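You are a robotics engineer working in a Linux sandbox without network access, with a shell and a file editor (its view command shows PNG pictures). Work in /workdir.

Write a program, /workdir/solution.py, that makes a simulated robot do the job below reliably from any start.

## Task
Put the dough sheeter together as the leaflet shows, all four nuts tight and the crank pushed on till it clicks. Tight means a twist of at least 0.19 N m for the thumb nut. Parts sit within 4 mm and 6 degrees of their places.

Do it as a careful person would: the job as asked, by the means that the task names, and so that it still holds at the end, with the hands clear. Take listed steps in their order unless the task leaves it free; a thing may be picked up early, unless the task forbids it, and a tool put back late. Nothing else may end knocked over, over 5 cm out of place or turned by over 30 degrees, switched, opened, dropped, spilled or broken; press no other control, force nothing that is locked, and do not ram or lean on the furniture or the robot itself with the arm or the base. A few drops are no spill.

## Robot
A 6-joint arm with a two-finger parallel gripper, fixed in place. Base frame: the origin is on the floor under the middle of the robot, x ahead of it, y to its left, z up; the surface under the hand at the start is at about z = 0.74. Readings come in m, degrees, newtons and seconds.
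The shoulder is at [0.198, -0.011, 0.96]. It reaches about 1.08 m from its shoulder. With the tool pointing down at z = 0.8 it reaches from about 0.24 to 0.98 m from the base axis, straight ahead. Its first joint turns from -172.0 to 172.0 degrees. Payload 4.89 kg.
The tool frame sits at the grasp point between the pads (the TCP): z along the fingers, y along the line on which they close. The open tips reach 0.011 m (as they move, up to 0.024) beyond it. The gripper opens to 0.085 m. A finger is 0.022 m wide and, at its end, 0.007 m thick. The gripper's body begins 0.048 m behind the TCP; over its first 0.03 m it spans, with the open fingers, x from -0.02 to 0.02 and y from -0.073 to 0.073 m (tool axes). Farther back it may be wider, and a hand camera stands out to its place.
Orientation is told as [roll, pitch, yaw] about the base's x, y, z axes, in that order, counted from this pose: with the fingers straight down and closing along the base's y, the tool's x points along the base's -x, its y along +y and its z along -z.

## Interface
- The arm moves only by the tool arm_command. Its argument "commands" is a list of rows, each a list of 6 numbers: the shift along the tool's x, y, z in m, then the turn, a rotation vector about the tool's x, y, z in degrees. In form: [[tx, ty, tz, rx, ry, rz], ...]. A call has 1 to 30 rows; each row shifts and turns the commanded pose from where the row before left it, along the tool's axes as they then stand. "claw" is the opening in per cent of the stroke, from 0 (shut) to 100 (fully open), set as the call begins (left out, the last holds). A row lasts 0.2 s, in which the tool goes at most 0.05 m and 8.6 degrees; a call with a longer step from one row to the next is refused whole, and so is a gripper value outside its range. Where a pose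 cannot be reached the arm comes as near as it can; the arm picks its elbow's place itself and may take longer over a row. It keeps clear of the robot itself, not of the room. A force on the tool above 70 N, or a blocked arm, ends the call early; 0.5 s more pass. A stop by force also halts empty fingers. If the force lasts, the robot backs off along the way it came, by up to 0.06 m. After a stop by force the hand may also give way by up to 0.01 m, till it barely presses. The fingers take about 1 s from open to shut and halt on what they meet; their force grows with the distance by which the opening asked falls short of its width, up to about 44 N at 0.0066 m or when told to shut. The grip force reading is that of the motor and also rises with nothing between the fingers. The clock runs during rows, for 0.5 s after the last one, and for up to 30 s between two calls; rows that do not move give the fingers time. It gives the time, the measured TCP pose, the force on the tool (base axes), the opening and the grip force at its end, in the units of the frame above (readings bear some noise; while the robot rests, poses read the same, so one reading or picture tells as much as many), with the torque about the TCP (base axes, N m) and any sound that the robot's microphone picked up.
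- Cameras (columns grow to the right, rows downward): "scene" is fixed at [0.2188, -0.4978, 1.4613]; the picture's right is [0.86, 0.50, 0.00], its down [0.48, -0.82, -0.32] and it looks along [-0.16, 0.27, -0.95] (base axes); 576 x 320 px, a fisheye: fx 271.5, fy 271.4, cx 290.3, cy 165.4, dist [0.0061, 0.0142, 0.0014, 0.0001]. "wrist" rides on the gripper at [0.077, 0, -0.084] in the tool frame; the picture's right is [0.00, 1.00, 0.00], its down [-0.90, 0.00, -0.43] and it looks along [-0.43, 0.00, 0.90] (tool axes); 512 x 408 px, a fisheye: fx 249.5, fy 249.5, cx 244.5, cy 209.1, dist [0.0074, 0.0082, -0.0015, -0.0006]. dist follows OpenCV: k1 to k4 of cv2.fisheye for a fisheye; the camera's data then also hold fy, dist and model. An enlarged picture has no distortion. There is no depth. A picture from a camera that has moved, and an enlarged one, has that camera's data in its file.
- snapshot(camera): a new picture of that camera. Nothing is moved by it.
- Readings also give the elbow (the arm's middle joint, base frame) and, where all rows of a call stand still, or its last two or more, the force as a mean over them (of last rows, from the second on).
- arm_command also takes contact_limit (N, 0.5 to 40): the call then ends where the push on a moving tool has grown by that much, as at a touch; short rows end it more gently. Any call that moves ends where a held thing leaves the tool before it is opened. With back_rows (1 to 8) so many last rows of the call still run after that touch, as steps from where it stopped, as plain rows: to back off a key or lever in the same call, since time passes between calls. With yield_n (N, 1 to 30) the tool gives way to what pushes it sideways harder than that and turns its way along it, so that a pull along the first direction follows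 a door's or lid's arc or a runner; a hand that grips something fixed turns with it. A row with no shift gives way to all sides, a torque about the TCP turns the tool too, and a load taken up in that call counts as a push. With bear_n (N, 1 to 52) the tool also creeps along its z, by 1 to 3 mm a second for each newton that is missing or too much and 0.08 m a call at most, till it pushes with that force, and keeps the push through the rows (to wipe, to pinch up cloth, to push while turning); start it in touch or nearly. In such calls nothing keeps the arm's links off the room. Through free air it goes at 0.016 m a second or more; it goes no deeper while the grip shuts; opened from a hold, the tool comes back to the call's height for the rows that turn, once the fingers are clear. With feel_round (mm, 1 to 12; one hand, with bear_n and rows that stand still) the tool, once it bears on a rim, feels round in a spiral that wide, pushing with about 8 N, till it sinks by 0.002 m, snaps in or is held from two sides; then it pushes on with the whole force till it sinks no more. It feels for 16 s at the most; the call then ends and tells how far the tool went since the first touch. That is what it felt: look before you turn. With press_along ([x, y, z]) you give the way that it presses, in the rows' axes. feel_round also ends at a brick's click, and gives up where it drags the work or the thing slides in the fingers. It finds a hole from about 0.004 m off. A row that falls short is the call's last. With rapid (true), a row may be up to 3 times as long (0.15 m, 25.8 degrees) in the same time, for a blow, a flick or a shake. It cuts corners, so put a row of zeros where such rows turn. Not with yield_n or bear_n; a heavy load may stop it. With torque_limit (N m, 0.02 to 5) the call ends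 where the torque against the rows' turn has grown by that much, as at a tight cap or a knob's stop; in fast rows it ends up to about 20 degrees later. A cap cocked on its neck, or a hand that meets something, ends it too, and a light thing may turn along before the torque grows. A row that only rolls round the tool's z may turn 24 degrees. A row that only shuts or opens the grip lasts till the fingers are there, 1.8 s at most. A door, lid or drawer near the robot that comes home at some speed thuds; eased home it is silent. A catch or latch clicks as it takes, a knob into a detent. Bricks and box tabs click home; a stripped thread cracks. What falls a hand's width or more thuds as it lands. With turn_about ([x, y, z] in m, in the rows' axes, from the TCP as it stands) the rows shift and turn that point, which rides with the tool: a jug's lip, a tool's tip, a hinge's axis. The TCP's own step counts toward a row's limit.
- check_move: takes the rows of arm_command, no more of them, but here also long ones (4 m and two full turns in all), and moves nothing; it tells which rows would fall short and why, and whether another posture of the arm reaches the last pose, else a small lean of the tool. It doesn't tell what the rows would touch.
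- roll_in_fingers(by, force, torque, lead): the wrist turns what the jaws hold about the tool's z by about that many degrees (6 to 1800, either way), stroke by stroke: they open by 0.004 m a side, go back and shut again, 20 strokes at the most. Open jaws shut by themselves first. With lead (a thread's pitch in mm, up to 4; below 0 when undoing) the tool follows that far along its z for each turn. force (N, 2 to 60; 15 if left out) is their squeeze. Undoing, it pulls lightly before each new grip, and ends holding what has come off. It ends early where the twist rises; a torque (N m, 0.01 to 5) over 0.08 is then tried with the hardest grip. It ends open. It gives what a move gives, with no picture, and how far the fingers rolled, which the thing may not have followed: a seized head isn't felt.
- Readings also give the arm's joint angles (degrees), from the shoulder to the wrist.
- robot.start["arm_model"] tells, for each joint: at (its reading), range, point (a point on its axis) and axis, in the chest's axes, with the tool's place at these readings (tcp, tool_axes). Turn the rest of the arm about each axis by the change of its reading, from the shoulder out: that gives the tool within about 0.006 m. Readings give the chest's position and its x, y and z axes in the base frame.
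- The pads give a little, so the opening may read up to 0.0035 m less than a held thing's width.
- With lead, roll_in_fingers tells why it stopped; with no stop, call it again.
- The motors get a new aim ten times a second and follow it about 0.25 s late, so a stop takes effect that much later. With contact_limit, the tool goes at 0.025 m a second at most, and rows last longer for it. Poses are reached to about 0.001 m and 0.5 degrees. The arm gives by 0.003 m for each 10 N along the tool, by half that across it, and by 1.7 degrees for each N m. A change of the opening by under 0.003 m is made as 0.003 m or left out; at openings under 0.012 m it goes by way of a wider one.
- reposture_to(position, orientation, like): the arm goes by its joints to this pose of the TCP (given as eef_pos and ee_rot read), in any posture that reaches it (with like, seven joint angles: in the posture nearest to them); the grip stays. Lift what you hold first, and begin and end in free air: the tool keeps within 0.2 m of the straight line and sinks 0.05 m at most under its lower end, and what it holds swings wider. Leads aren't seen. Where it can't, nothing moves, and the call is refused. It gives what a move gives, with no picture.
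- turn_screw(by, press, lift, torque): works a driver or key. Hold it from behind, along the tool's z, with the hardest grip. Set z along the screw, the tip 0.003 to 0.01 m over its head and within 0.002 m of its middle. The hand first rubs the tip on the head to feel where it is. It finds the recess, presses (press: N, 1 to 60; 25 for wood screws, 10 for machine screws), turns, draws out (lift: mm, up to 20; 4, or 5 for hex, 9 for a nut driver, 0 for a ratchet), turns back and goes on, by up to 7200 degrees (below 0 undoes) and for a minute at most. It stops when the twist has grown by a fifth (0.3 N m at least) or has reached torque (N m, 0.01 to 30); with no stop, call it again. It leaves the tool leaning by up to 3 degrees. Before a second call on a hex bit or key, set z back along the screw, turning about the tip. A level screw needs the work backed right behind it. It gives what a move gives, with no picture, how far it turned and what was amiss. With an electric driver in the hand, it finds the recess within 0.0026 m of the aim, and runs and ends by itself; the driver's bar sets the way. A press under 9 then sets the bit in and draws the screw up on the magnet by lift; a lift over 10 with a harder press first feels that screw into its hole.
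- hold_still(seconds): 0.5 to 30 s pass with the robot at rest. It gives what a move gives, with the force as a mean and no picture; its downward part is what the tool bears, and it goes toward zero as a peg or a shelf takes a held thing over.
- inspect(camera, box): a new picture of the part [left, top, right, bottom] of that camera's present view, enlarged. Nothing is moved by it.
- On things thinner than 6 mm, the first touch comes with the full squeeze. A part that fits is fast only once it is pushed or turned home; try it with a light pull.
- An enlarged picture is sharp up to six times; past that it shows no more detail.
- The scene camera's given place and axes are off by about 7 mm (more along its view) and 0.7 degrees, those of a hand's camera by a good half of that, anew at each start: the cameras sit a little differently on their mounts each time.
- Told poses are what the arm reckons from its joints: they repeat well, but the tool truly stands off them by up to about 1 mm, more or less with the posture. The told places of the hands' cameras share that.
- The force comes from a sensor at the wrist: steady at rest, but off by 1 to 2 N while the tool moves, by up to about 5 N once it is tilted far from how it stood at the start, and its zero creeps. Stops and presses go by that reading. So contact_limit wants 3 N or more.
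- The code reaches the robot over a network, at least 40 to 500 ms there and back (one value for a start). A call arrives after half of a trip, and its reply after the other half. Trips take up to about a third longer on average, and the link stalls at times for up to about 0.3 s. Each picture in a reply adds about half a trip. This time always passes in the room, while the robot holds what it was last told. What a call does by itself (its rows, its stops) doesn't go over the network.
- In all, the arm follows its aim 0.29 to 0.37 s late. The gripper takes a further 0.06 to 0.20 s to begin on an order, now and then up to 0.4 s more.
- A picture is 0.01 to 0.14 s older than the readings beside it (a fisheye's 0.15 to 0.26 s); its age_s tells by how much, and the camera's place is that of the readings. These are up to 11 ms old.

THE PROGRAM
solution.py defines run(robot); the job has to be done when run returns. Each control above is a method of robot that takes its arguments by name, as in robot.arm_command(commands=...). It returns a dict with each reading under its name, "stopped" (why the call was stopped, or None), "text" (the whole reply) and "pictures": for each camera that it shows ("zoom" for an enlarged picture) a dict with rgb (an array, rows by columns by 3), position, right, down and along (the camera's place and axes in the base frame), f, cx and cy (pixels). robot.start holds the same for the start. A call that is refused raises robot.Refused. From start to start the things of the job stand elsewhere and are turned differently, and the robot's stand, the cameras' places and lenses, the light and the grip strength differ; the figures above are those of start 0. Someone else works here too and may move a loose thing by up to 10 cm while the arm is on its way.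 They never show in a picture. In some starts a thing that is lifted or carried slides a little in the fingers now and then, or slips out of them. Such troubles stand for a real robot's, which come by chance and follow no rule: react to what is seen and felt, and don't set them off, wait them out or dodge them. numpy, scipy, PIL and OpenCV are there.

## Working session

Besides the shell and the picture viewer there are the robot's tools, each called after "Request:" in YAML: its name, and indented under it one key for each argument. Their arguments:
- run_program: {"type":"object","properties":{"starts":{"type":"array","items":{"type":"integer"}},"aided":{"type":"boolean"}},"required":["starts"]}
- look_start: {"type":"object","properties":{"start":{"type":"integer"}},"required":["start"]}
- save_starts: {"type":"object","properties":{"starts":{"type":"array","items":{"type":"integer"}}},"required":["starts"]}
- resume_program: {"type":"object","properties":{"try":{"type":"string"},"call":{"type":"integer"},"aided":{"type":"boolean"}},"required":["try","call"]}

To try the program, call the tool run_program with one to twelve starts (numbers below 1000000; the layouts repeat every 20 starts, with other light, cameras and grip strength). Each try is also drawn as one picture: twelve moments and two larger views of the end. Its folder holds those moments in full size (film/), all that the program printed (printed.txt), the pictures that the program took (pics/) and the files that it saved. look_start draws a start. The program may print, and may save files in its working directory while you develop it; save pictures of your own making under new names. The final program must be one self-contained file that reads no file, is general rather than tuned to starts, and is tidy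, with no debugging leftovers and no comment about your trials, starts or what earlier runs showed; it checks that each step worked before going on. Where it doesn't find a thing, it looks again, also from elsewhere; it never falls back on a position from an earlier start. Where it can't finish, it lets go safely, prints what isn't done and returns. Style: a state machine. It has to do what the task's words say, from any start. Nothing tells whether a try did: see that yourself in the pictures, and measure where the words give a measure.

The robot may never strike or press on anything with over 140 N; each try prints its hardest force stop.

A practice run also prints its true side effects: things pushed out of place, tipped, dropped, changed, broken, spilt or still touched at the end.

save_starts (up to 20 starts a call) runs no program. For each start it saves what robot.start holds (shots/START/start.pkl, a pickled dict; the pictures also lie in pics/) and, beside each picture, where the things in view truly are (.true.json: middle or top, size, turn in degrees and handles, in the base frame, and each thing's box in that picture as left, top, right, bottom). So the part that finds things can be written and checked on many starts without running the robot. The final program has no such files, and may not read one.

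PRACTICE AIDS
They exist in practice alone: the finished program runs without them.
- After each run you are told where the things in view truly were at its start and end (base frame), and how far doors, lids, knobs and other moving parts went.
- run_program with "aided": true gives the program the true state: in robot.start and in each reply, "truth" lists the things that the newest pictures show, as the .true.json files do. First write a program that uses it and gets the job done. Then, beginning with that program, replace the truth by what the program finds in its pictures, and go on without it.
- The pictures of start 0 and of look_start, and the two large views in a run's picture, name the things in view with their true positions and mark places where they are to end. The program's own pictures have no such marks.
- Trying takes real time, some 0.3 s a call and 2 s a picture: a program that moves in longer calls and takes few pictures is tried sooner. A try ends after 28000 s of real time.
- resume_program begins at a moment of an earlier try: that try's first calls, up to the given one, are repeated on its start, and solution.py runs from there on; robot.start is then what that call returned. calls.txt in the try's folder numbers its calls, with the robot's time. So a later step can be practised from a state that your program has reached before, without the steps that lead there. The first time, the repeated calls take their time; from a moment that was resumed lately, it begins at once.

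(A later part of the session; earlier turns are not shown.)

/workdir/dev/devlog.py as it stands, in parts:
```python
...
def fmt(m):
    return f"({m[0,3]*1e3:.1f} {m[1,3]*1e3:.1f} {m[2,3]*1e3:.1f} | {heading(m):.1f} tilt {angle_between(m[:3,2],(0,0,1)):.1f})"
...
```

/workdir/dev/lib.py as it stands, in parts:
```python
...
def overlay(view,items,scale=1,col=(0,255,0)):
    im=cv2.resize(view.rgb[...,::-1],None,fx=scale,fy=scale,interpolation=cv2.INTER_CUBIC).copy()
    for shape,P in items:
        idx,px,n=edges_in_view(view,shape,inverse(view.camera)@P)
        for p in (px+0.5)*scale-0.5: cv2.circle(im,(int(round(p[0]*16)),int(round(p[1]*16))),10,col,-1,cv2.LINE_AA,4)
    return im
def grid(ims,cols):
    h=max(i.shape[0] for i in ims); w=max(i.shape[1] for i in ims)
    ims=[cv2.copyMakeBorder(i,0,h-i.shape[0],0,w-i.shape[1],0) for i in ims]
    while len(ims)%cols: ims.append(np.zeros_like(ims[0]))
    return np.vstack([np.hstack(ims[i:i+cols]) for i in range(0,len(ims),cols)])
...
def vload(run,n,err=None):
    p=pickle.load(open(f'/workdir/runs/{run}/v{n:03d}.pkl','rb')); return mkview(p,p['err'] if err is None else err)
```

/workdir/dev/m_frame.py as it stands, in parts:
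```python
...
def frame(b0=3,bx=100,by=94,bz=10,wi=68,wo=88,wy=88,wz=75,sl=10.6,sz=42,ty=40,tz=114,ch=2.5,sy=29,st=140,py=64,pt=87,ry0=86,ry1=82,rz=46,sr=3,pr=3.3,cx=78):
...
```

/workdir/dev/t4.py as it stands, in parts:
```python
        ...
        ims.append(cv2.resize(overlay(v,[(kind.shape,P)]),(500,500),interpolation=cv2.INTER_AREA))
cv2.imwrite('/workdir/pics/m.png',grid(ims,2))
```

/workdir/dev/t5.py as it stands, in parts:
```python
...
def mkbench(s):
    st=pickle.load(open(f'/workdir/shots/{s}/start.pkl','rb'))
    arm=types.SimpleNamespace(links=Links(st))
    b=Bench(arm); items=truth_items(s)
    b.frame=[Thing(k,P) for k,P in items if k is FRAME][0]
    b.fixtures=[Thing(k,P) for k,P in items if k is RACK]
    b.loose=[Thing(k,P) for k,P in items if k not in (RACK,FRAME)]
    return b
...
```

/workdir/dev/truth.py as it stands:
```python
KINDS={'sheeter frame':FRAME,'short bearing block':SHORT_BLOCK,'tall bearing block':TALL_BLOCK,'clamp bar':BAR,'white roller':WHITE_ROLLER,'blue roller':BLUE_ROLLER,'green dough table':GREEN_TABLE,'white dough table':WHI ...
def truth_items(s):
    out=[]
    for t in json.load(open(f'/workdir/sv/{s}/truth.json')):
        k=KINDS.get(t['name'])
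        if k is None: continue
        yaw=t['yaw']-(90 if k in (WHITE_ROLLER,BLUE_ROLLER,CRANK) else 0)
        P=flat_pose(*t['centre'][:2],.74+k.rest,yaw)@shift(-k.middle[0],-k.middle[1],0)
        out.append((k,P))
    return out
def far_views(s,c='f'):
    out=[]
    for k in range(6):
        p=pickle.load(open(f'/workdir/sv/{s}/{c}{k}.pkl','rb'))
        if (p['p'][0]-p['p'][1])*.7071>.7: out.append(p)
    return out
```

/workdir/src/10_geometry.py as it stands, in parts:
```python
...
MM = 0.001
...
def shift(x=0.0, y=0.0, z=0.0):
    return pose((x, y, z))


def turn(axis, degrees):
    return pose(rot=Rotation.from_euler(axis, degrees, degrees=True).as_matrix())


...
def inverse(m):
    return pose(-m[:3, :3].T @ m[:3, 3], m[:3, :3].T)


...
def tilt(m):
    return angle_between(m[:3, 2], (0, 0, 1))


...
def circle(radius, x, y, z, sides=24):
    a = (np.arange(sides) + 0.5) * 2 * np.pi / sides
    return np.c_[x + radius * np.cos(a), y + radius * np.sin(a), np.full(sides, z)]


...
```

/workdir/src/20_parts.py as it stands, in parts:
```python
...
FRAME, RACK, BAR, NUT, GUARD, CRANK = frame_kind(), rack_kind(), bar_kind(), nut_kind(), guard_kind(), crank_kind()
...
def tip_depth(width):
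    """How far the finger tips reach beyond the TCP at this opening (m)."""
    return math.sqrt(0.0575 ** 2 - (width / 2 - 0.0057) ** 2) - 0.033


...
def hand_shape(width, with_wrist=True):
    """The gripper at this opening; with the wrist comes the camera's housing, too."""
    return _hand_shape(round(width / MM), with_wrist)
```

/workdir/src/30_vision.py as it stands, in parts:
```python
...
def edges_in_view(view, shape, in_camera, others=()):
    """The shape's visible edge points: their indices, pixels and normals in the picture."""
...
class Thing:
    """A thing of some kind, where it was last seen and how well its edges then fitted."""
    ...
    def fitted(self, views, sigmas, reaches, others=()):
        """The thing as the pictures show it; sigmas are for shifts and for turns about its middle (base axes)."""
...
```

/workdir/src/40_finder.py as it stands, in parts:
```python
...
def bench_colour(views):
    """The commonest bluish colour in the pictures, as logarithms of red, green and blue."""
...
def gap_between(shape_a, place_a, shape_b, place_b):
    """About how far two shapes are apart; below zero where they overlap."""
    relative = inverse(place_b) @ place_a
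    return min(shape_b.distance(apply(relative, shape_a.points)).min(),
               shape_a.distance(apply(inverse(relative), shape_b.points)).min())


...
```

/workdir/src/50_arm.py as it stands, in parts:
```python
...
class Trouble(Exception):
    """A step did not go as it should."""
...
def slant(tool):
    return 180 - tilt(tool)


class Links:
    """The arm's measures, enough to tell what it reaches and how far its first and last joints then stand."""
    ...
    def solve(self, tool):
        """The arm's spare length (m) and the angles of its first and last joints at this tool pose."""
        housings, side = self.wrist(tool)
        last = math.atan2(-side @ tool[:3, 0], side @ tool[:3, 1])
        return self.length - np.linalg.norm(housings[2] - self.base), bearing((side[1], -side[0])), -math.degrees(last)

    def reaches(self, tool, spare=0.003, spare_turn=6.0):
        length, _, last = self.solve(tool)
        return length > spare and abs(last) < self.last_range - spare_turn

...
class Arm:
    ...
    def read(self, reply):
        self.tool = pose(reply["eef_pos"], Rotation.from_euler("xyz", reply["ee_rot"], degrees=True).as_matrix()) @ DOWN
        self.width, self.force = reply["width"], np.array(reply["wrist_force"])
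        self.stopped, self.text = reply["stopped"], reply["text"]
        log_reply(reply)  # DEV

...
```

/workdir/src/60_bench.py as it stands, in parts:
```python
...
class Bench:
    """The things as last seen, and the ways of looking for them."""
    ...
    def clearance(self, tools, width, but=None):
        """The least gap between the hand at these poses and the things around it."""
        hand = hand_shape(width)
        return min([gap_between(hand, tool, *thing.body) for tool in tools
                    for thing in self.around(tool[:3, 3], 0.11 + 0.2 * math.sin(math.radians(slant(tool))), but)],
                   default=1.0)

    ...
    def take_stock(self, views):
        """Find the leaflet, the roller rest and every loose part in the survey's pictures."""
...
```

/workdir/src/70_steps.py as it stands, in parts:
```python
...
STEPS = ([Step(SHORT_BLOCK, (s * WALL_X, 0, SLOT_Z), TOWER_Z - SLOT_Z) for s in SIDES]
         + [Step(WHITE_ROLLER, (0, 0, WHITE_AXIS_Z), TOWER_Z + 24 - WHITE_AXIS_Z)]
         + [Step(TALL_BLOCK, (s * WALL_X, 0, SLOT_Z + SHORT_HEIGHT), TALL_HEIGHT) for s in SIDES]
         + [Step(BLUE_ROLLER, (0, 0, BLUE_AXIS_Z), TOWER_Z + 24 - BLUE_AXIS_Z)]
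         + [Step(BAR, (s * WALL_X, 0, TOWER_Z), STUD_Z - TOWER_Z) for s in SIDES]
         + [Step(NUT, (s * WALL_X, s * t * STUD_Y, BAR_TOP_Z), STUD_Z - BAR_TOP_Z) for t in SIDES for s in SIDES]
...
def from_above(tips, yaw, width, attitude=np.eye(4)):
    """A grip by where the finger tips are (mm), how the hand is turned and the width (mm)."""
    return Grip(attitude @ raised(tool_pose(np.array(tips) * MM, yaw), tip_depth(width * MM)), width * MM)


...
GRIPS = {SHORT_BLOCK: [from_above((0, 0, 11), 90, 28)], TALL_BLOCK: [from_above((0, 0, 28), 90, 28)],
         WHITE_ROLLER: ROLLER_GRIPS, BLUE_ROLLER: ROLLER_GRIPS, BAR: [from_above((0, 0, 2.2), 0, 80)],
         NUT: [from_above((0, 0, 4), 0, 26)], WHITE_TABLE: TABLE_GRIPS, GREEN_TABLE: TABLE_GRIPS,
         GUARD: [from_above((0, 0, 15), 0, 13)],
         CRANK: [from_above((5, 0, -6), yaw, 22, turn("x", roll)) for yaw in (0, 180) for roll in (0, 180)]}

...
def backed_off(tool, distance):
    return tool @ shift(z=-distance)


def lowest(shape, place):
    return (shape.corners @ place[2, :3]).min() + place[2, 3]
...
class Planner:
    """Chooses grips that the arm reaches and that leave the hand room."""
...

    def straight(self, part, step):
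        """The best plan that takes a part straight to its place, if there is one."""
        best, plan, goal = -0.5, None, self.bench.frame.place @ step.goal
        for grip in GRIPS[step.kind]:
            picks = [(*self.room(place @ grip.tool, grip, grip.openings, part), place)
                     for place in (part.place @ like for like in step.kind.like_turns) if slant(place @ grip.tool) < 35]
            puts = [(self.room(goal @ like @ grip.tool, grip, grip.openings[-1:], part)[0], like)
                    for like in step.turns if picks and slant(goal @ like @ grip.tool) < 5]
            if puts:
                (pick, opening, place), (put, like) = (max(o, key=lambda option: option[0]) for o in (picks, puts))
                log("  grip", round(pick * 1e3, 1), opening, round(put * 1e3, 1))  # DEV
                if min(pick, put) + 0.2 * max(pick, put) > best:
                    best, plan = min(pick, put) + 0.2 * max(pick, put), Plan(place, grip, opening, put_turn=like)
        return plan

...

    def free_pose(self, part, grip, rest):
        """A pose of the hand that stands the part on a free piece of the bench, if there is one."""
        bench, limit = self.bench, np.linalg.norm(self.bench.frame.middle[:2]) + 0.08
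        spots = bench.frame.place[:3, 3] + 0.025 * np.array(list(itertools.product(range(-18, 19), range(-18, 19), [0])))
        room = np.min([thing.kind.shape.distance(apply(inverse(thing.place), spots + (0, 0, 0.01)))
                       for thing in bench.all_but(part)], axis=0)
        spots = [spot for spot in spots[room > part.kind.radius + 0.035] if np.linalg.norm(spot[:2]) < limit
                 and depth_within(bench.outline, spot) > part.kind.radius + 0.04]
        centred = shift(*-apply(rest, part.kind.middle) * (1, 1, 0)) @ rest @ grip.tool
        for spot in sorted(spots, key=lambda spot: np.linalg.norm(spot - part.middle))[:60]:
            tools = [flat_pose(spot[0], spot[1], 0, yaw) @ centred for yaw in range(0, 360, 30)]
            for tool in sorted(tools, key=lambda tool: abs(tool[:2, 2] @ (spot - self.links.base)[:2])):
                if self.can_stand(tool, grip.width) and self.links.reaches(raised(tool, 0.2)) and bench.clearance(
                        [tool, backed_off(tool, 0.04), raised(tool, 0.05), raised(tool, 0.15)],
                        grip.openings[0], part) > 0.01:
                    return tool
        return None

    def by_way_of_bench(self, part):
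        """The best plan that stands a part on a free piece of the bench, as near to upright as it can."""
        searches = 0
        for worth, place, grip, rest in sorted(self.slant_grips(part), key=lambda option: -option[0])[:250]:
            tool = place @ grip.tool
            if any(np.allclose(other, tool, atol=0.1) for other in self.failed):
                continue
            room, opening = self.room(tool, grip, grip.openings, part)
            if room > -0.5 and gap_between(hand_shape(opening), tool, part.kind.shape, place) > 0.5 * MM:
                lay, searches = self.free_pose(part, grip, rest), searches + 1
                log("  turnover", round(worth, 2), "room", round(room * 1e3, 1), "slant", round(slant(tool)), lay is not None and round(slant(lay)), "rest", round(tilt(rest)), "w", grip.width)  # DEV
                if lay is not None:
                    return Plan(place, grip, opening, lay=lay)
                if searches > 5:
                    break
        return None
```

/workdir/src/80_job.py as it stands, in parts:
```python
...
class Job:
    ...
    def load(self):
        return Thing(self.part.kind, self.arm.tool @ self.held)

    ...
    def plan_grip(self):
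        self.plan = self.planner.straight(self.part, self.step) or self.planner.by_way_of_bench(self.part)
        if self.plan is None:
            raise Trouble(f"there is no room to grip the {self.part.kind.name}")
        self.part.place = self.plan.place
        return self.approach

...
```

```bash
cd /workdir && cat > dev/t6.py <<'EOF'
exec(open('/workdir/dev/t5.py').read().split("def one")[0])
for s in (2,5,13,15,16):
    b=mkbench(s); L=b.arm.links
    print(s,'base',L.base,'len',L.length,'frame',fmt(b.frame.place))
    print([t['name'] for t in json.load(open(f'/workdir/sv/{s}/truth.json'))])
    for t in b.loose:
        tool=t.place@GRIPS[t.kind][0].tool
        print('  ',t.kind.name,fmt(t.place),'spare %.3f'%L.solve(tool)[0], 'clear %.1f'%(1e3*b.clearance([tool],GRIPS[t.kind][0].openings[-1],t)))
EOF
python3 dev/t6.py
```

```text
2 base [0.0601 0.0001 0.9601] len 0.816953889993743 frame (611.0 -574.0 740.0 | -46.0 tilt 0.0)
['sheeter frame', 'short bearing block', 'tall bearing block', 'clamp bar', 'short bearing block', 'tall bearing block', 'clamp bar', 'white roller', 'blue roller', 'green dough table', 'white dough table', 'finger guard', 'thumb nut', 'thumb nut', 'thumb nut', 'thumb nut']
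   short block (573.0 -329.0 740.0 | -116.0 tilt 0.0) spare 0.319 clear 43.7
   tall block (642.0 -401.0 740.0 | -152.0 tilt 0.0) spare 0.218 clear 13.1
   clamp bar (704.0 -465.0 740.0 | -139.0 tilt 0.0) spare 0.133 clear 3.2
   short block (227.0 -530.0 740.0 | 161.0 tilt 0.0) spare 0.374 clear 82.8
   tall block (396.0 -511.0 740.0 | -10.0 tilt 0.0) spare 0.315 clear 42.3
   clamp bar (412.0 -881.0 740.0 | -56.0 tilt 0.0) spare -0.023 clear 67.3
   white roller (732.9 -188.5 771.0 | -130.0 tilt 0.0) spare 0.224 clear 19.4
   blue roller (669.6 -132.9 771.0 | -130.0 tilt 0.0) spare 0.300 clear 19.4
   green dough table (838.0 -255.4 740.0 | 49.0 tilt 0.0) spare 0.115 clear 57.5
   white dough table (292.8 -730.6 740.0 | 53.0 tilt 0.0) spare 0.115 clear 78.4
   finger guard (130.0 -708.0 740.0 | 55.0 tilt 0.0) spare 0.215 clear 62.9
   thumb nut (418.0 -400.0 740.0 | -139.0 tilt 0.0) spare 0.394 clear 38.7
   thumb nut (738.0 -407.0 740.0 | -155.0 tilt 0.0) spare 0.136 clear 29.3
   thumb nut (341.0 -420.0 740.0 | -66.0 tilt 0.0) spare 0.426 clear 30.6
   thumb nut (390.0 -600.0 740.0 | 14.0 tilt 0.0) spare 0.243 clear 20.1
5 base [0.0601 0.     0.96  ] len 0.8170451785683013 frame (463.0 -546.0 740.0 | -139.0 tilt 0.0)
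['sheeter frame', 'short bearing block', 'tall bearing block', 'clamp bar', 'short bearing block', 'tall bearing block', 'clamp bar', 'white roller', 'blue roller', 'green dough table', 'white dough table', 'finger guard', 'thumb nut', 'thumb nut', 'thumb nut', 'thumb nut']
   short block (579.0 -454.0 740.0 | 9.0 tilt 0.0) spare 0.238 clear -6.4
   tall block (638.0 -520.0 740.0 | 104.0 tilt 0.0) spare 0.147 clear 28.2
   clamp bar (413.0 -324.0 740.0 | 18.0 tilt 0.0) spare 0.455 clear 28.2
   short block (273.0 -521.0 740.0 | 87.0 tilt 0.0) spare 0.367 clear 17.5
   tall block (275.0 -655.0 740.0 | -72.0 tilt 0.0) spare 0.236 clear 24.4
   clamp bar (396.0 -680.0 740.0 | -129.0 tilt 0.0) spare 0.169 clear -9.7
   white roller (682.3 -195.8 771.0 | -121.0 tilt 0.0) spare 0.273 clear 18.6
   blue roller (611.1 -152.6 771.0 | -121.0 tilt 0.0) spare 0.355 clear 18.6
   green dough table (799.5 -278.1 740.0 | 62.0 tilt 0.0) spare 0.129 clear 57.5
   white dough table (245.3 -853.4 740.0 | 66.0 tilt 0.0) spare -0.001 clear 1000.0
   finger guard (157.0 -649.0 740.0 | 38.0 tilt 0.0) spare 0.271 clear 56.2
   thumb nut (567.0 -350.0 740.0 | 121.0 tilt 0.0) spare 0.313 clear 36.4
   thumb nut (504.0 -280.0 740.0 | -92.0 tilt 0.0) spare 0.407 clear 13.3
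   thumb nut (489.0 -734.0 740.0 | -70.0 tilt 0.0) spare 0.076 clear 15.7
   thumb nut (294.0 -714.0 740.0 | -8.0 tilt 0.0) spare 0.176 clear 2.9
13 base [0.06 0.   0.96] len 0.8171097464004611 frame (474.0 -382.0 740.0 | -136.0 tilt 0.0)
['sheeter frame', 'short bearing block', 'tall bearing block', 'clamp bar', 'short bearing block', 'tall bearing block', 'clamp bar', 'white roller', 'blue roller', 'green dough table', 'white dough table', 'finger guard', 'thumb nut', 'thumb nut', 'thumb nut', 'thumb nut']
   short block (323.0 -295.0 740.0 | 111.0 tilt 0.0) spare 0.539 clear 16.3
   tall block (546.0 -254.0 740.0 | 19.0 tilt 0.0) spare 0.379 clear 2.5
   clamp bar (648.0 -428.0 740.0 | -179.0 tilt 0.0) spare 0.201 clear 18.0
   short block (275.0 -359.0 740.0 | -110.0 tilt 0.0) spare 0.515 clear 19.2
   tall block (545.0 -511.0 740.0 | -114.0 tilt 0.0) spare 0.221 clear 13.5
   clamp bar (449.0 -634.0 740.0 | 142.0 tilt 0.0) spare 0.184 clear 34.7
   white roller (703.5 -31.9 771.0 | -118.0 tilt 0.0) spare 0.280 clear 19.1
   blue roller (628.9 6.5 771.0 | -118.0 tilt 0.0) spare 0.356 clear 19.1
   green dough table (826.9 -179.8 740.0 | -134.0 tilt 0.0) spare 0.119 clear 121.0
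   white dough table (223.2 -548.1 740.0 | 44.0 tilt 0.0) spare 0.318 clear 57.0
   finger guard (171.0 -442.0 740.0 | -127.0 tilt 0.0) spare 0.476 clear 46.0
   thumb nut (472.0 -190.0 740.0 | -65.0 tilt 0.0) spare 0.480 clear 23.6
   thumb nut (678.0 -303.0 740.0 | -142.0 tilt 0.0) spare 0.240 clear 40.3
   thumb nut (312.0 -450.0 740.0 | 70.0 tilt 0.0) spare 0.416 clear 22.1
   thumb nut (342.0 -591.0 740.0 | 180.0 tilt 0.0) spare 0.274 clear 24.9
15 base [0.0599 0.0001 0.9601] len 0.8169814425350259 frame (638.0 -406.0 740.0 | 45.0 tilt 0.0)
['sheeter frame', 'short bearing block', 'tall bearing block', 'clamp bar', 'short bearing block', 'tall bearing block', 'clamp bar', 'white roller', 'blue roller', 'green dough table', 'white dough table', 'finger guard', 'thumb nut', 'thumb nut', 'thumb nut', 'thumb nut', 'sheeter crank']
   short block (509.0 -302.0 740.0 | 106.0 tilt 0.0) spare 0.389 clear 24.9
   tall block (328.0 -430.0 740.0 | -75.0 tilt 0.0) spare 0.421 clear 39.2
   clamp bar (421.0 -283.0 740.0 | -140.0 tilt 0.0) spare 0.476 clear 20.2
   short block (312.0 -523.0 740.0 | -128.0 tilt 0.0) spare 0.349 clear 20.2
   tall block (467.0 -456.0 740.0 | -131.0 tilt 0.0) spare 0.315 clear 13.6
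   clamp bar (515.0 -677.0 740.0 | -180.0 tilt 0.0) spare 0.111 clear 42.4
   white roller (739.6 -161.2 771.0 | -138.0 tilt 0.0) spare 0.223 clear 18.6
   blue roller (684.0 -99.3 771.0 | -138.0 tilt 0.0) spare 0.291 clear 18.6
   green dough table (779.3 -252.1 740.0 | 43.0 tilt 0.0) spare 0.177 clear -3.3
   white dough table (408.5 -810.1 740.0 | -62.0 tilt 0.0) spare 0.098 clear 1000.0
   finger guard (210.0 -614.0 740.0 | 26.0 tilt 0.0) spare 0.296 clear 1000.0
   thumb nut (889.0 -349.0 740.0 | -34.0 tilt 0.0) spare 0.026 clear 58.8
   thumb nut (551.0 -237.0 740.0 | -101.0 tilt 0.0) spare 0.386 clear 24.7
   thumb nut (494.0 -539.0 740.0 | -118.0 tilt 0.0) spare 0.236 clear 5.5
   thumb nut (413.0 -602.0 740.0 | -70.0 tilt 0.0) spare 0.230 clear 42.6
   crank (395.9 -312.5 751.0 | -132.0 tilt 0.0) spare 0.474 clear 16.5
16 base [ 0.0601 -0.0001  0.96  ] len 0.8169441278124162 frame (565.0 -405.0 740.0 | -145.0 tilt 0.0)
['sheeter frame', 'short bearing block', 'tall bearing block', 'clamp bar', 'short bearing block', 'tall bearing block', 'clamp bar', 'white roller', 'blue roller', 'green dough table', 'white dough table', 'finger guard', 'thumb nut', 'thumb nut', 'thumb nut', 'thumb nut']
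   short block (595.0 -204.0 740.0 | -110.0 tilt 0.0) spare 0.357 clear 12.6
   tall block (793.0 -377.0 740.0 | -170.0 tilt 0.0) spare 0.100 clear 40.4
   clamp bar (495.0 -177.0 740.0 | -173.0 tilt 0.0) spare 0.465 clear 35.7
   short block (375.0 -381.0 740.0 | 55.0 tilt 0.0) spare 0.437 clear 3.5
   tall block (475.0 -590.0 740.0 | 34.0 tilt 0.0) spare 0.204 clear 30.0
   clamp bar (373.0 -691.0 740.0 | 149.0 tilt 0.0) spare 0.169 clear 45.8
   white roller (685.3 -98.9 771.0 | -145.0 tilt 0.0) spare 0.289 clear 18.6
   blue roller (637.3 -30.7 771.0 | -145.0 tilt 0.0) spare 0.344 clear 18.6
   green dough table (895.9 -156.9 740.0 | -103.0 tilt 0.0) spare 0.084 clear 71.4
   white dough table (208.8 -662.3 740.0 | 146.0 tilt 0.0) spare 0.215 clear 48.8
   finger guard (165.0 -463.0 740.0 | 64.0 tilt 0.0) spare 0.456 clear 73.3
   thumb nut (682.0 -494.0 740.0 | 152.0 tilt 0.0) spare 0.132 clear 10.8
   thumb nut (857.0 -306.0 740.0 | 72.0 tilt 0.0) spare 0.072 clear 36.8
   thumb nut (331.0 -446.0 740.0 | 154.0 tilt 0.0) spare 0.410 clear 23.5
   thumb nut (339.0 -538.0 740.0 | 78.0 tilt 0.0) spare 0.324 clear 55.8
```

```bash
cd /workdir && grep -n "crank" -i old/src_a/7*.py old/src_a/8*.py | head; for r in 019_start0 019_start1 019_start2 019_start4; do grep -n "crank" runs/$r/log.txt | tail -3; done; grep -l "snap" runs/*/log.txt
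```

```text
old/src_a/70_steps.py:18:         GUARD: [Grip((0, 0, 15), 0, 13)], CRANK: [Grip((5, 0, -5), yaw, 22) for yaw in (0, 180)]}
old/src_a/70_steps.py:42:            Step(CRANK, (SHOULDER_X, 0, BLUE_AXIS_Z), SHAFT_TIP_X - SHOULDER_X, way=(-1, 0, 0))])
81:  guess crank 0.52 0.27 (804.5 -383.5 750.6 | 133.8 tilt 0.0)
82:  guess crank 0.52 0.27 (804.5 -383.5 750.6 | 133.8 tilt 0.0)
107:  crank 0.66 (294.6 -243.8 750.6 | -125.3 tilt 0.0) 
84:  guess crank 0.55 0.21 (556.9 -1066.6 751.0 | 48.8 tilt 0.0)
85:  guess crank 0.52 0.21 (430.6 -942.2 751.0 | -53.3 tilt 0.0)
111:  crank 0.73 (346.7 -243.5 751.0 | -153.8 tilt 0.0) 
86:  guess crank 0.54 0.27 (702.8 -1161.7 751.4 | 93.1 tilt 0.0)
87:  guess crank 0.5 0.39 (600.6 -985.9 751.4 | -144.3 tilt 0.0)
113:  crank 0.73 (486.0 -428.1 751.4 | -147.6 tilt 0.0) 
554:== carry crank call 205
564:== align crank call 209
573:== insert crank call 213
runs/019_start4/log.txt
```

```bash
cd /workdir && sed -n 535,620p runs/019_start4/log.txt | cut -c1-220
```

```text
  guess crank 0.81 0.72 (344.1 -308.4 750.4 | -152.0 tilt 0.0)
  track crank 0.69 [ 0.18  0.67 -0.01  0.    0.   -0.28] crank 0.69 [ 0.18  0.67 -0.01  0.    0.   -0.28]
== pick crank call 199
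  cmd 6 [ -0.54   0.56 142.14   0.03  -0.15   0.25] {}
   #200 t=325.9 [0.34, -0.3109, 0.8062] [0.0, -0.1, -152.2] F [-1.1, 0.8, 0.3] M [-0.15, -0.18, -0.01] w 0.04 0.1 q6 85.6
  off [ 0.23  0.28  0.06  0.   -0.1   0.23]
   #201 t=327.1 [0.3399, -0.3109, 0.8063] [0.0, -0.1, -152.2] F [-0.8, 1.1, 0.6] M [-0.14, -0.11, -0.01] w 0.04 0.0 q6 85.6 mean force: [-1.09, 0.98, 0.6]
  #202 picture 59
  guess crank 0.42 0.77 (344.2 -308.0 750.4 | -152.1 tilt 0.0)
  track crank 0.74 [-0.38 -0.31  0.11  0.    0.   -0.09] crank 0.74 [-0.39 -0.31  0.12  0.    0.   -0.09]
  cmd 1 [ 0.32 -0.41 17.87 -0.    0.03  0.02] {}
   #203 t=328.5 [0.3393, -0.3096, 0.7888] [0.0, -0.1, -152.2] F [-0.7, 0.3, 0.3] M [-0.04, -0.11, 0.0] w 0.04 0.0 q6 85.7
  off [-0.16 -0.88 -0.43  0.   -0.1   0.14]
  cmd 6 [ 0.05  0.26 18.78 -0.    0.03 -0.04] {'contact_limit': 6}
   #204 t=330.4 [0.3402, -0.3107, 0.77] [0.0, -0.1, -152.2] F [-0.6, 0.4, 1.1] M [-0.05, -0.09, 0.0] w 0.04 0.1 q6 85.7
  off [ 0.12  0.52 -0.28  0.   -0.1   0.14]
  cmd 5 [0. 0. 0. 0. 0. 0.] {'claw': 0.0}
   #205 t=332.8 [0.3402, -0.3107, 0.7701] [0.0, -0.1, -152.2] F [-1.0, 0.9, 1.6] M [-0.02, -0.12, 0.0] w 0.022 37.4 q6 85.7 mean force: [-0.61, 0.46, 1.23]
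  gripped 0.022 [ 0.12  0.52 -0.38  0.   -0.1   0.14]
== carry crank call 205
  cmd 5 [ -0.01  -0.   -20.     0.     0.     0.  ] {}
   #206 t=334.6 [0.3398, -0.3102, 0.7901] [0.0, -0.1, -152.2] F [-0.8, 0.9, -1.7] M [-0.09, -0.12, 0.0] w 0.022 37.6 q6 85.7
  off [-0.04 -0.27 -0.3   0.   -0.07  0.1 ]
   #207 t=335.7 [0.3398, -0.3102, 0.7899] [0.0, -0.1, -152.2] F [-0.8, 1.1, -1.3] M [-0.11, -0.13, -0.01] w 0.022 38.4 q6 85.7 mean force: [-0.66, 1.02, -1.51]
  #208 picture 60
  held 0.66 [-0.41 -0.32  0.85 -0.01 -0.67  0.04]
  cmd 25 [-181.78  290.24  -79.98    0.56    0.6   -75.62] {}
   #209 t=341.7 [0.5284, -0.6265, 0.8679] [0.0, 0.6, -76.6] F [-0.4, 1.0, 0.0] M [-0.12, -0.01, 0.0] w 0.022 37.4 q6 13.5
  off [-0.29  0.62  0.38 -0.16 -0.05  0.09]
== align crank call 209
   #210 t=342.9 [0.5283, -0.6264, 0.8681] [0.0, 0.6, -76.6] F [-0.3, 1.4, 0.2] M [-0.18, 0.0, 0.0] w 0.022 37.9 q6 13.5 mean force: [-0.44, 1.11, 0.05]
  #211 picture 61
  #212 picture 62
  held 0.78 [ 0.06  0.02 -0.15 -0.17  0.75  0.06]
  frame 0.83 [-0.15 -0.11  0.21 -0.01  0.05 -0.06]
  cmd 1 [ 3.31 -0.37 -0.04  0.23 -0.69 -0.03] {}
   #213 t=344.4 [0.5275, -0.6229, 0.8678] [-0.1, 0.2, -76.6] F [-0.5, 0.4, -0.7] M [-0.04, -0.02, 0.0] w 0.022 38.0 q6 13.6
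  off [ 0.2   0.76  0.44 -0.24  0.25  0.1 ]
== insert crank call 213
  cmd 15 [24.94 -0.19 -0.15  0.07 -0.07 -0.03] {'contact_limit': 6}
   #214 t=347.8 [0.5224, -0.6053, 0.8679] [-0.2, -0.2, -76.5] F [-0.7, 1.0, -0.3] M [-0.24, -0.03, 0.01] w 0.022 37.8 q6 13.8 heard: snap stopped in row 14: the force on the tool changed by as much as was asked; the comm
  at [-1.45 -0.07 -0.37  0.14 -0.15  0.  ] [-0.7  1.  -0.3]
   #215 t=348.9 [0.5224, -0.6053, 0.8679] [-0.1, -0.2, -76.5] F [-0.5, 1.5, -0.4] M [-0.28, -0.04, 0.01] w 0.022 37.4 q6 13.8 mean force: [-0.5, 1.3, -0.25]
  #216 picture 63
  cmd 6 [ 6.5   0.13 -0.38  0.14  0.15  0.  ] {'contact_limit': 12}
   #217 t=350.8 [0.5221, -0.6054, 0.8679] [-0.2, 0.0, -76.6] F [0.5, -1.7, -2.4] M [-0.23, -0.08, -0.03] w 0.022 37.8 q6 13.9 stopped in row 5: the force on the tool changed by as much as was asked; the commanded pose no
  at [-1.49 -0.38 -0.35  0.14  0.05 -0.1 ] [ 0.5 -1.7 -2.4]
   #218 t=351.9 [0.5224, -0.6053, 0.8679] [-0.3, -0.1, -76.5] F [-0.3, -2.9, -1.2] M [-0.16, -0.01, 0.06] w 0.022 37.9 q6 13.8 mean force: [0.09, -2.69, -1.79]
  #219 picture 64
  cmd 6 [ 6.52  0.44 -0.36  0.14 -0.05 -0.1 ] {'contact_limit': 20}
   #220 t=354.1 [0.5222, -0.6048, 0.8688] [-0.5, -1.0, -76.6] F [5.8, -20.4, -4.1] M [-0.53, -0.13, 0.04] w 0.022 37.6 q6 14.1
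  at [-1.71 -0.25  0.47 -0.16 -0.95 -0.1 ] [  5.8 -20.4  -4.1]
   #221 t=355.3 [0.5223, -0.6048, 0.8689] [-0.7, -1.0, -76.6] F [5.8, -20.7, -3.7] M [-0.56, -0.03, 0.04] w 0.022 37.9 q6 14.2 mean force: [5.61, -20.64, -3.79]
  #222 picture 65
  cmd 1 [0. 0. 0. 0. 0. 0.] {'contact_limit': 30}
   #223 t=356.5 [0.5223, -0.6048, 0.8689] [-0.7, -1.0, -76.6] F [5.6, -20.7, -3.9] M [-0.55, -0.05, 0.04] w 0.022 37.7 q6 14.2 mean force: [5.65, -20.65, -3.67]
  at [-1.68 -0.22  0.57 -0.36 -0.95 -0.1 ] [  5.6 -20.7  -3.9]
   #224 t=357.6 [0.5223, -0.6048, 0.8689] [-0.7, -1.0, -76.6] F [5.7, -20.7, -3.7] M [-0.54, -0.03, 0.04] w 0.022 37.8 q6 14.2 mean force: [5.64, -20.65, -3.67]
  #225 picture 66
  cmd 1 [0. 0. 0. 0. 0. 0.] {'contact_limit': 40}
   #226 t=358.8 [0.5223, -0.6048, 0.8689] [-0.7, -1.0, -76.6] F [5.6, -20.9, -3.8] M [-0.51, -0.05, 0.04] w 0.022 37.2 q6 14.2 mean force: [5.63, -20.61, -3.6]
  at [-1.68 -0.22  0.57 -0.36 -0.95 -0.1 ] [  5.6 -20.9  -3.8]
   #227 t=360.0 [0.5223, -0.6048, 0.8689] [-0.7, -1.0, -76.6] F [5.4, -20.5, -3.7] M [-0.57, -0.08, 0.03] w 0.022 37.9 q6 14.2 mean force: [5.67, -20.59, -3.69]
  #228 picture 67
  cmd 3 [0. 0. 0. 0. 0. 0.] {'claw': 32.94117647058823}
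   #229 t=362.9 [0.5221, -0.6049, 0.869] [-0.8, -0.8, -76.6] F [0.3, 1.0, -0.3] M [-0.14, 0.05, -0.02] w 0.028 0.1 q6 14.2 mean force: [0.37, 0.76, -0.88]
  cmd 7 [ -0.07  -0.48 -80.1    0.     0.     0.  ] {}
   #230 t=365.0 [0.5221, -0.5978, 0.9488] [-0.8, 0.1, -76.1] F [-0.7, 0.8, -0.4] M [-0.11, -0.11, -0.02] w 0.028 0.0 q6 13.9
  off [ 0.87  1.32 -0.44  0.46  0.14 -0.4 ]
   #231 t=366.2 [0.5221, -0.5979, 0.9486] [-0.8, 0.1, -76.1] F [-0.8, 0.7, -0.5] M [-0.09, -0.13, -0.02] w 0.028 0.1 q6 13.9 mean force: [-0.58, 0.94, -0.42]
  #232 picture 68
  placed 0.44 [-0.53  1.2  -0.41  0.63 -0.85 -0.53]
   #233 t=370.1 [0.5221, -0.5979, 0.9486] [-0.8, 0.1, -76.1] F [-0.6, 0.8, -0.2] M [-0.1, -0.08, -0.02] w 0.028 0.1 q6 13.9 mean force: [-0.58, 0.94, -0.45]
  #234 picture 69
```

```bash
cd /workdir && python3 - <<'EOF'
import re
p='src/70_steps.py'; s=open(p).read()
s=s.replace('''         CRANK: [from_above((5, 0, -6), yaw, 22, turn("x", roll)) for yaw in (0, 180) for roll in (0, 180)]}''',
'''         CRANK: [from_above((0, 0, 0), yaw, 22, turn("x", roll) @ shift(4.8 * MM, 0, -3.5 * MM) @ turn("y", 4))
                 for yaw in (0, 180) for roll in (0, 180)]}''')
s=s.replace('''    def straight(self, part, step):
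        """The best plan that takes a part straight to its place, if there is one."""''','''    def straight(self, part, step, lying):
        """The best plan that takes a part from this pose straight to its place, if there is one."""''')
s=s.replace("for place in (part.place @ like for like in step.kind.like_turns) if slant(place @ grip.tool) < 35]","for place in (lying @ like for like in step.kind.like_turns) if slant(place @ grip.tool) < 35]")
s=s.replace("if picks and slant(goal @ like @ grip.tool) < 5]","if picks and slant(goal @ like @ grip.tool) < 10]")
s=s.replace('''    def free_pose(self, part, grip, rest):
        """A pose of the hand that stands the part on a free piece of the bench, if there is one."""''','''    def free_poses(self, part, grip, rest):
        """Poses of the hand that stand the part on a free piece of the bench, the nearest first."""''')
s=s.replace('''                    return tool
        return None

    def by_way_of_bench(self, part):''','''                    yield tool

    def by_way_of_bench(self, part, step):''')
s=s.replace('''                lay, searches = self.free_pose(part, grip, rest), searches + 1
''','''                lays = itertools.islice(self.free_poses(part, grip, rest), 10)
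                lay = next((lay for lay in lays if tilt(rest) > 1
                            or self.straight(part, step, lay @ inverse(grip.tool))), None)
                searches += 1
''')
open(p,'w').write(s)
p='src/80_job.py'; s=open(p).read()
s=s.replace('''        self.plan = self.planner.straight(self.part, self.step) or self.planner.by_way_of_bench(self.part)
''','''        planner, part = self.planner, self.part
        self.plan = planner.straight(part, self.step, part.place) or planner.by_way_of_bench(part, self.step)
''')
s=s.replace('''            raise Trouble(f"there is no room to grip the {self.part.kind.name}")
        self.part.place = self.plan.place''','''            raise Trouble(f"there is no room to grip the {part.kind.name}")
        part.place = self.plan.place''')
open(p,'w').write(s)
p='src/50_arm.py'; s=open(p).read()
s=s.replace("spare_turn=6.0","spare_turn=4.0")
open(p,'w').write(s)
EOF
cat > dev/t5.py <<'EOF'
exec(open('/workdir/dev/lib.py').read()); exec(open('/workdir/dev/truth.py').read())
from multiprocessing import Pool
import types
def mkbench(s):
    st=pickle.load(open(f'/workdir/shots/{s}/start.pkl','rb'))
    arm=types.SimpleNamespace(links=Links(st))
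    b=Bench(arm); items=truth_items(s)
    b.frame=[Thing(k,P) for k,P in items if k is FRAME][0]
    V=[load(f'/workdir/sv/{s}/f{k}.pkl') for k in range(6)]; b.colour=bench_colour(V)
    b.take_stock(V)
    return b
def one(s):
    b=mkbench(s); pl=Planner(b); out=f'{s}: '; t0=time.time()
    for step in STEPS:
        goal=b.frame.place@step.goal
        if not [t for t in b.loose if t.kind is step.kind]: out+="- "; b.fitted.append((step.kind,step.goal)); continue
        part=min([t for t in b.loose if t.kind is step.kind],key=lambda t:np.linalg.norm(t.middle-goal[:3,3]))
        L=[]
        globals()['log']=lambda *a:L.append(a)
        p=pl.straight(part,step,part.place)
        if p is None:
            t1=time.time(); p=pl.by_way_of_bench(part,step)
            out+=f'[{step.kind.name} {fmt(part.place)} {[a for a in L if "turn" in a[0]]} {p and fmt(p.lay)} {time.time()-t1:.0f}s] '
        else:
            g=max(min(a[1],a[3]) for a in L)
            out+=f'{g:.0f} '
        b.loose.remove(part); b.fitted.append((step.kind,step.goal))
    return out+f'{time.time()-t0:.0f}s'
if __name__=='__main__':
    cv2.setNumThreads(1)
    for o in Pool(2).map(one,[int(a) for a in sys.argv[1:]] or range(20)): print(o)
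EOF
time python3 dev/t5.py 2 5 13 15 16 0
```

```text
2: 2 2 8 7 7 8 4 [clamp bar (409.8 -872.3 740.0 | 123.7 tilt 0.0) [('  turnover', np.float64(0.42), 'room', 7.9, 'slant', 10, 10, 'rest', 0, 'w', np.float64(0.08))] (387.5 -823.1 756.4 | 30.0 tilt 170.0) 0s] 4 6 4 6 5 5 8 [crank (484.1 -422.9 751.0 | -147.7 tilt 0.0) [('  turnover', np.float64(0.27), 'room', 7.8, 'slant', 30, False, 'rest', 0, 'w', np.float64(0.022)), ('  turnover', np.float64(0.27), 'room', 7.7, 'slant', 30, False, 'rest', 0, 'w', np.float64(0.022)), ('  turnover', np.float64(0.03), 'room', 7.8, 'slant', 40, False, 'rest', 0, 'w', np.float64(0.022)), ('  turnover', np.float64(0.03), 'room', 7.7, 'slant', 40, False, 'rest', 0, 'w', np.float64(0.022)), ('  turnover', np.float64(-0.15), 'room', 7.8, 'slant', 60, False, 'rest', 0, 'w', np.float64(0.022)), ('  turnover', np.float64(-0.18), 'room', 7.7, 'slant', 50, False, 'rest', 0, 'w', np.float64(0.022))] None 61s] 72s
5: [short block (580.8 -458.6 740.0 | -171.1 tilt 0.0) [('  turnover', np.float64(0.36), 'room', np.float64(0.6), 'slant', 10, 10, 'rest', 0, 'w', np.float64(0.0274))] (589.8 -442.9 772.6 | 60.0 tilt 170.0) 2s] 2 8 7 7 8 4 4 5 6 5 6 5 5 8 [crank (332.3 -371.9 751.0 | -139.1 tilt 0.0) [('  turnover', np.float64(0.27), 'room', 7.7, 'slant', 30, False, 'rest', 0, 'w', np.float64(0.022)), ('  turnover', np.float64(0.27), 'room', 7.8, 'slant', 30, False, 'rest', 0, 'w', np.float64(0.022)), ('  turnover', np.float64(0.03), 'room', 7.7, 'slant', 40, False, 'rest', 0, 'w', np.float64(0.022)), ('  turnover', np.float64(0.03), 'room', 7.7, 'slant', 40, False, 'rest', 0, 'w', np.float64(0.022)), ('  turnover', np.float64(-0.15), 'room', 7.8, 'slant', 60, False, 'rest', 0, 'w', np.float64(0.022)), ('  turnover', np.float64(-0.18), 'room', 7.7, 'slant',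 50, False, 'rest', 0, 'w', np.float64(0.022))] None 70s] 86s
13: 2 2 8 [tall block (541.0 -260.4 740.0 | 21.5 tilt 0.0) [('  turnover', np.float64(-0.01), 'room', np.float64(-1.0), 'slant', 20, 20, 'rest', 0, 'w', np.float64(0.0274))] (578.4 -224.3 787.9 | -120.0 tilt 160.0) 23s] 7 8 4 4 5 6 5 6 5 5 8 [crank (379.0 -180.6 751.0 | -124.5 tilt 0.0) [('  turnover', np.float64(0.27), 'room', 7.7, 'slant', 30, False, 'rest', 0, 'w', np.float64(0.022)), ('  turnover', np.float64(0.27), 'room', 7.7, 'slant', 30, False, 'rest', 0, 'w', np.float64(0.022)), ('  turnover', np.float64(0.03), 'room', 7.8, 'slant', 40, False, 'rest', 0, 'w', np.float64(0.022)), ('  turnover', np.float64(0.03), 'room', 7.7, 'slant', 40, False, 'rest', 0, 'w', np.float64(0.022)), ('  turnover', np.float64(-0.15), 'room', 7.8, 'slant', 60, False, 'rest', 0, 'w', np.float64(0.022)), ('  turnover', np.float64(-0.18), 'room', 7.7, 'slant', 50, False, 'rest', 0, 'w', np.float64(0.022))] None 89s] 131s
15: 2 2 8 7 7 8 4 4 5 6 5 6 5 5 8 [crank (394.2 -305.7 751.0 | -132.9 tilt 0.0) [('  turnover', np.float64(0.71), 'room', 7.7, 'slant', 0, False, 'rest', 0, 'w', np.float64(0.022)), ('  turnover', np.float64(0.71), 'room', 7.7, 'slant', 0, False, 'rest', 0, 'w', np.float64(0.022)), ('  turnover', np.float64(0.71), 'room', 7.8, 'slant', 0, False, 'rest', 0, 'w', np.float64(0.022)), ('  turnover', np.float64(0.71), 'room', 7.8, 'slant', 0, False, 'rest', 0, 'w', np.float64(0.022)), ('  turnover', np.float64(0.59), 'room', 7.7, 'slant', 10, False, 'rest', 0, 'w', np.float64(0.022)), ('  turnover', np.float64(0.59), 'room', 7.8, 'slant', 10, False, 'rest', 0, 'w', np.float64(0.022))] None 31s] 47s
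16: 2 2 8 7 7 8 4 4 5 6 5 6 5 5 8 [crank (404.7 -233.2 751.0 | -144.2 tilt 0.0) [('  turnover', np.float64(0.27), 'room', 7.8, 'slant', 30, False, 'rest', 0, 'w', np.float64(0.022)), ('  turnover', np.float64(0.27), 'room', 7.7, 'slant', 30, False, 'rest', 0, 'w', np.float64(0.022)), ('  turnover', np.float64(0.21), 'room', np.float64(4.5), 'slant', 30, False, 'rest', 0, 'w', np.float64(0.022)), ('  turnover', np.float64(0.21), 'room', np.float64(4.7), 'slant', 30, False, 'rest', 0, 'w', np.float64(0.022)), ('  turnover', np.float64(0.11), 'room', np.float64(6.2), 'slant', 30, False, 'rest', 0, 'w', np.float64(0.022)), ('  turnover', np.float64(0.11), 'room', np.float64(6.3), 'slant', 30, False, 'rest', 0, 'w', np.float64(0.022))] None 51s] 68s
0: 2 2 8 7 7 8 4 4 5 6 5 6 5 5 8 [crank (295.3 -242.0 751.0 | -125.8 tilt 0.0) [('  turnover', np.float64(0.27), 'room', 7.7, 'slant', 30, False, 'rest', 0, 'w', np.float64(0.022)), ('  turnover', np.float64(0.27), 'room', 7.8, 'slant', 30, False, 'rest', 0, 'w', np.float64(0.022)), ('  turnover', np.float64(0.03), 'room', 7.7, 'slant', 40, False, 'rest', 0, 'w', np.float64(0.022)), ('  turnover', np.float64(0.03), 'room', 7.7, 'slant', 40, False, 'rest', 0, 'w', np.float64(0.022)), ('  turnover', np.float64(-0.15), 'room', 7.8, 'slant', 60, False, 'rest', 0, 'w', np.float64(0.022)), ('  turnover', np.float64(-0.18), 'room', 7.7, 'slant', 50, False, 'rest', 0, 'w', np.float64(0.022))] None 31s] 40s
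real	4m55.962s
user	9m42.676s
sys	0m1.393s
```

```bash
cd /workdir && cat > dev/t6.py <<'EOF'
exec(open('/workdir/dev/lib.py').read())
things=[Thing(FRAME,np.eye(4))]+[Thing(s.kind,s.goal) for s in STEPS[:-1]]
st=STEPS[-1]
for g in GRIPS[CRANK][::2]:
  for w in (0.022,0.028):
    for dx in (0,-0.002):
      tool=shift(dx)@st.goal@g.tool
      if slant(tool)<10: print(w,dx,[(t.kind.name,round(1e3*gap_between(hand_shape(w),tool,*t.body),1)) for t in things if gap_between(hand_shape(w),tool,*t.body)<0.004], round(1e3*gap_between(hand_shape(0.04),g.tool,CRANK.shape,np.eye(4)),1))
v=vload('019_start4',61); v2=vload('019_start4',62)
ims=[overlay(x,[(hand_shape(0.022,False),x.tool)],2) if 0 else cv2.resize(x.rgb[...,::-1],None,fx=900/x.rgb.shape[1],fy=900/x.rgb.shape[1],interpolation=cv2.INTER_CUBIC) for x in (v,v2)]
for im,x in zip(ims,(v,v2)):
    k=900/x.rgb.shape[1]; sh=hand_shape(0.022,False); x.occluders=[]
    idx,px,n=edges_in_view(x,sh,inverse(x.camera)@x.tool)
    for p in (px+.5)*k-.5: cv2.circle(im,(int(p[0]),int(p[1])),1,(0,255,0),-1)
cv2.imwrite('pics/m.png',grid(ims,2))
EOF
python3 dev/t6.py
```

```text
0.022 0 [('tall block', np.float64(2.0)), ('thumb nut', np.float64(-0.0)), ('thumb nut', np.float64(-0.0))] 0.7
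0.022 -0.002 [('frame', np.float64(3.6)), ('tall block', np.float64(0.1)), ('clamp bar', np.float64(2.8)), ('thumb nut', np.float64(-0.2)), ('thumb nut', np.float64(-0.2))] 0.7
0.028 0 [('tall block', np.float64(2.1)), ('thumb nut', np.float64(0.3)), ('thumb nut', np.float64(0.3))] 0.7
0.028 -0.002 [('frame', np.float64(3.6)), ('tall block', np.float64(0.3)), ('clamp bar', np.float64(2.8)), ('thumb nut', np.float64(0.1)), ('thumb nut', np.float64(0.1))] 0.7
0.022 0 [('tall block', np.float64(2.0)), ('thumb nut', np.float64(-0.0)), ('thumb nut', np.float64(-0.0))] 0.7
0.022 -0.002 [('frame', np.float64(3.6)), ('tall block', np.float64(0.1)), ('clamp bar', np.float64(2.8)), ('thumb nut', np.float64(-0.2)), ('thumb nut', np.float64(-0.2))] 0.7
0.028 0 [('tall block', np.float64(2.1)), ('thumb nut', np.float64(0.3)), ('thumb nut', np.float64(0.3))] 0.7
0.028 -0.002 [('frame', np.float64(3.6)), ('tall block', np.float64(0.3)), ('clamp bar', np.float64(2.8)), ('thumb nut', np.float64(0.1)), ('thumb nut', np.float64(0.1))] 0.7
```

View /workdir/pics/m.png

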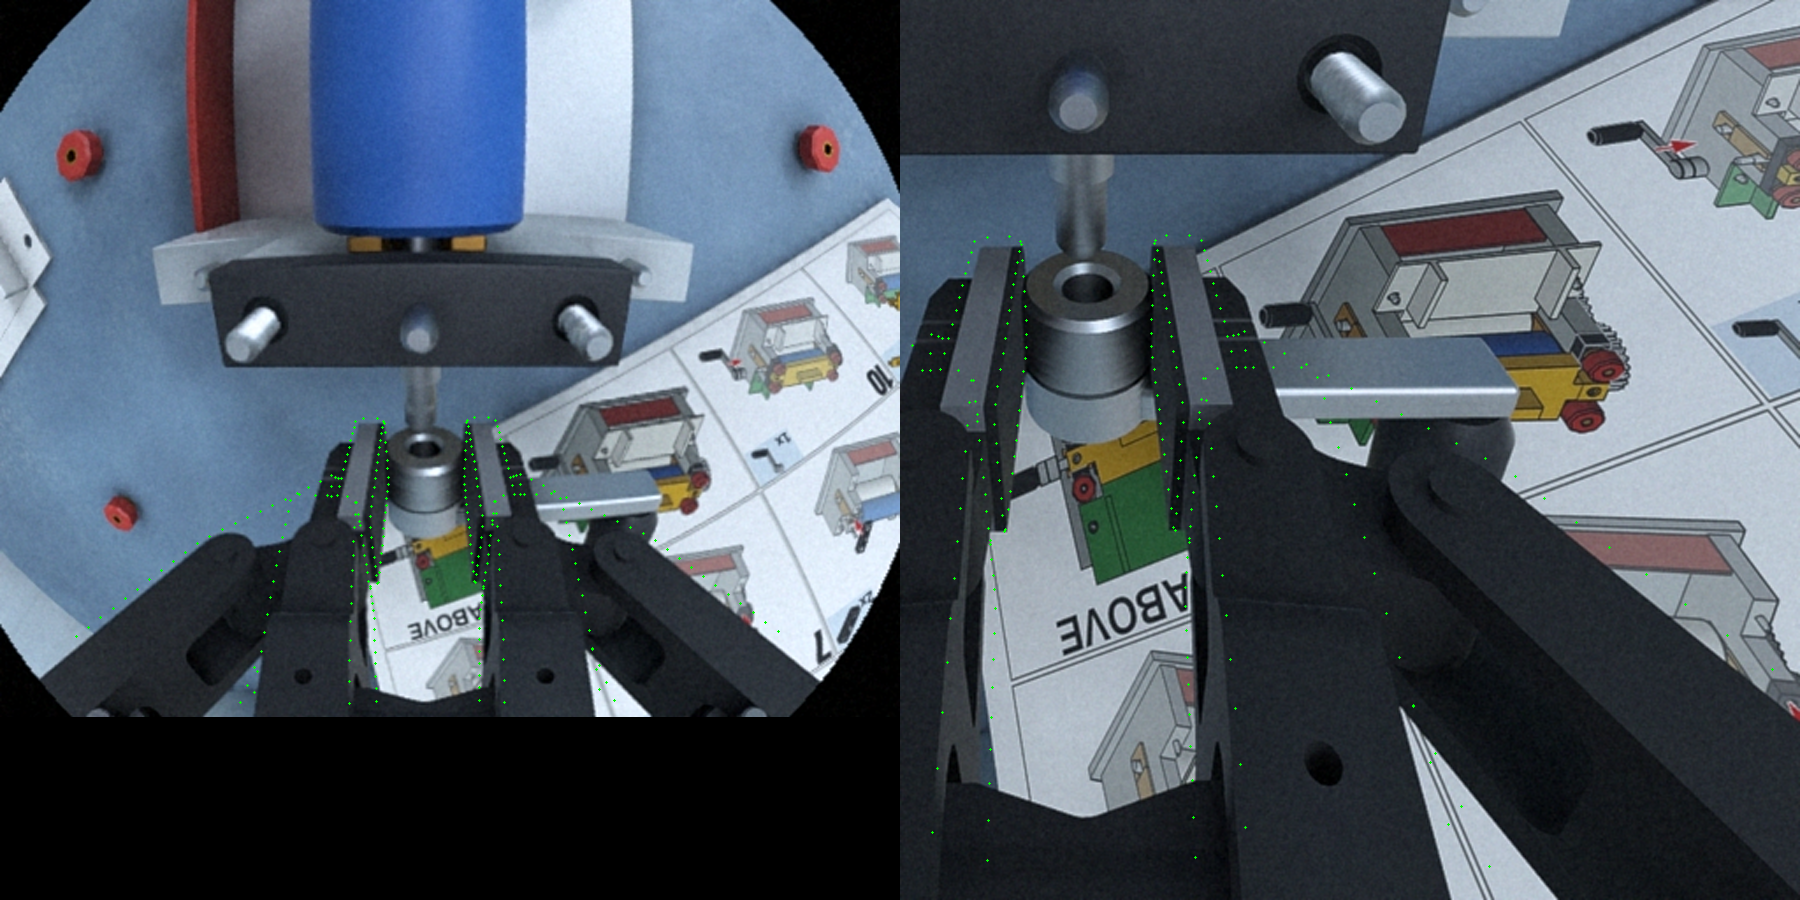

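```bash
cd /workdir && cat > dev/t6.py <<'EOF'
exec(open('/workdir/dev/lib.py').read())
v=vload('019_start4',62); k=900/v.rgb.shape[1]; print(v.rgb.shape, tip_depth(.022))
C=inverse(v.tool)@v.camera
def hit(px,x):
    p=(np.array(px)+.5)/k-.5; d=C[:3,:3]@np.r_[(p-v.centre)/v.focal,1]; t=(x-C[0,3])/d[0]; return (C[:3,3]+t*d)*1e3
for n,px,x in (('pin',(360,440),.0195),('pin',(360,440),.018),('end',(360,402),.0195),('outer',(408,440),.0195),('inner',(308,470),.0195),('tipcorner',(255,247),.011),('tipcorner2',(297,247),.011),('padend',(330,405),.011),('opin',(548,485),.0135),('oend',(520,452),.0135)): print(n,hit(px,x))
im=v.rgb[...,::-1].astype(np.float32); im=np.clip((im/255)**.5*400-60,0,255).astype(np.uint8)
im=cv2.resize(im,(900,900),interpolation=cv2.INTER_CUBIC)[200:700,200:700]
cv2.imwrite('pics/m.png',cv2.resize(im,None,fx=1.6,fy=1.6))
EOF
python3 dev/t6.py
```

```text
(512, 512, 3) 0.024255218102807015
pin [ 19.5     16.3905 -25.4918]
pin [ 18.      16.8413 -24.1412]
end [ 19.5     17.4606 -20.6712]
outer [ 19.5     20.9761 -25.5479]
inner [ 19.5     10.8919 -28.8447]
tipcorner [11.     10.6814 20.9224]
tipcorner2 [11.     17.4105 20.8328]
padend [ 11.      16.5633 -12.6793]
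opin [ 13.5     35.5761 -25.8738]
oend [ 13.5     34.5131 -21.8522]
```

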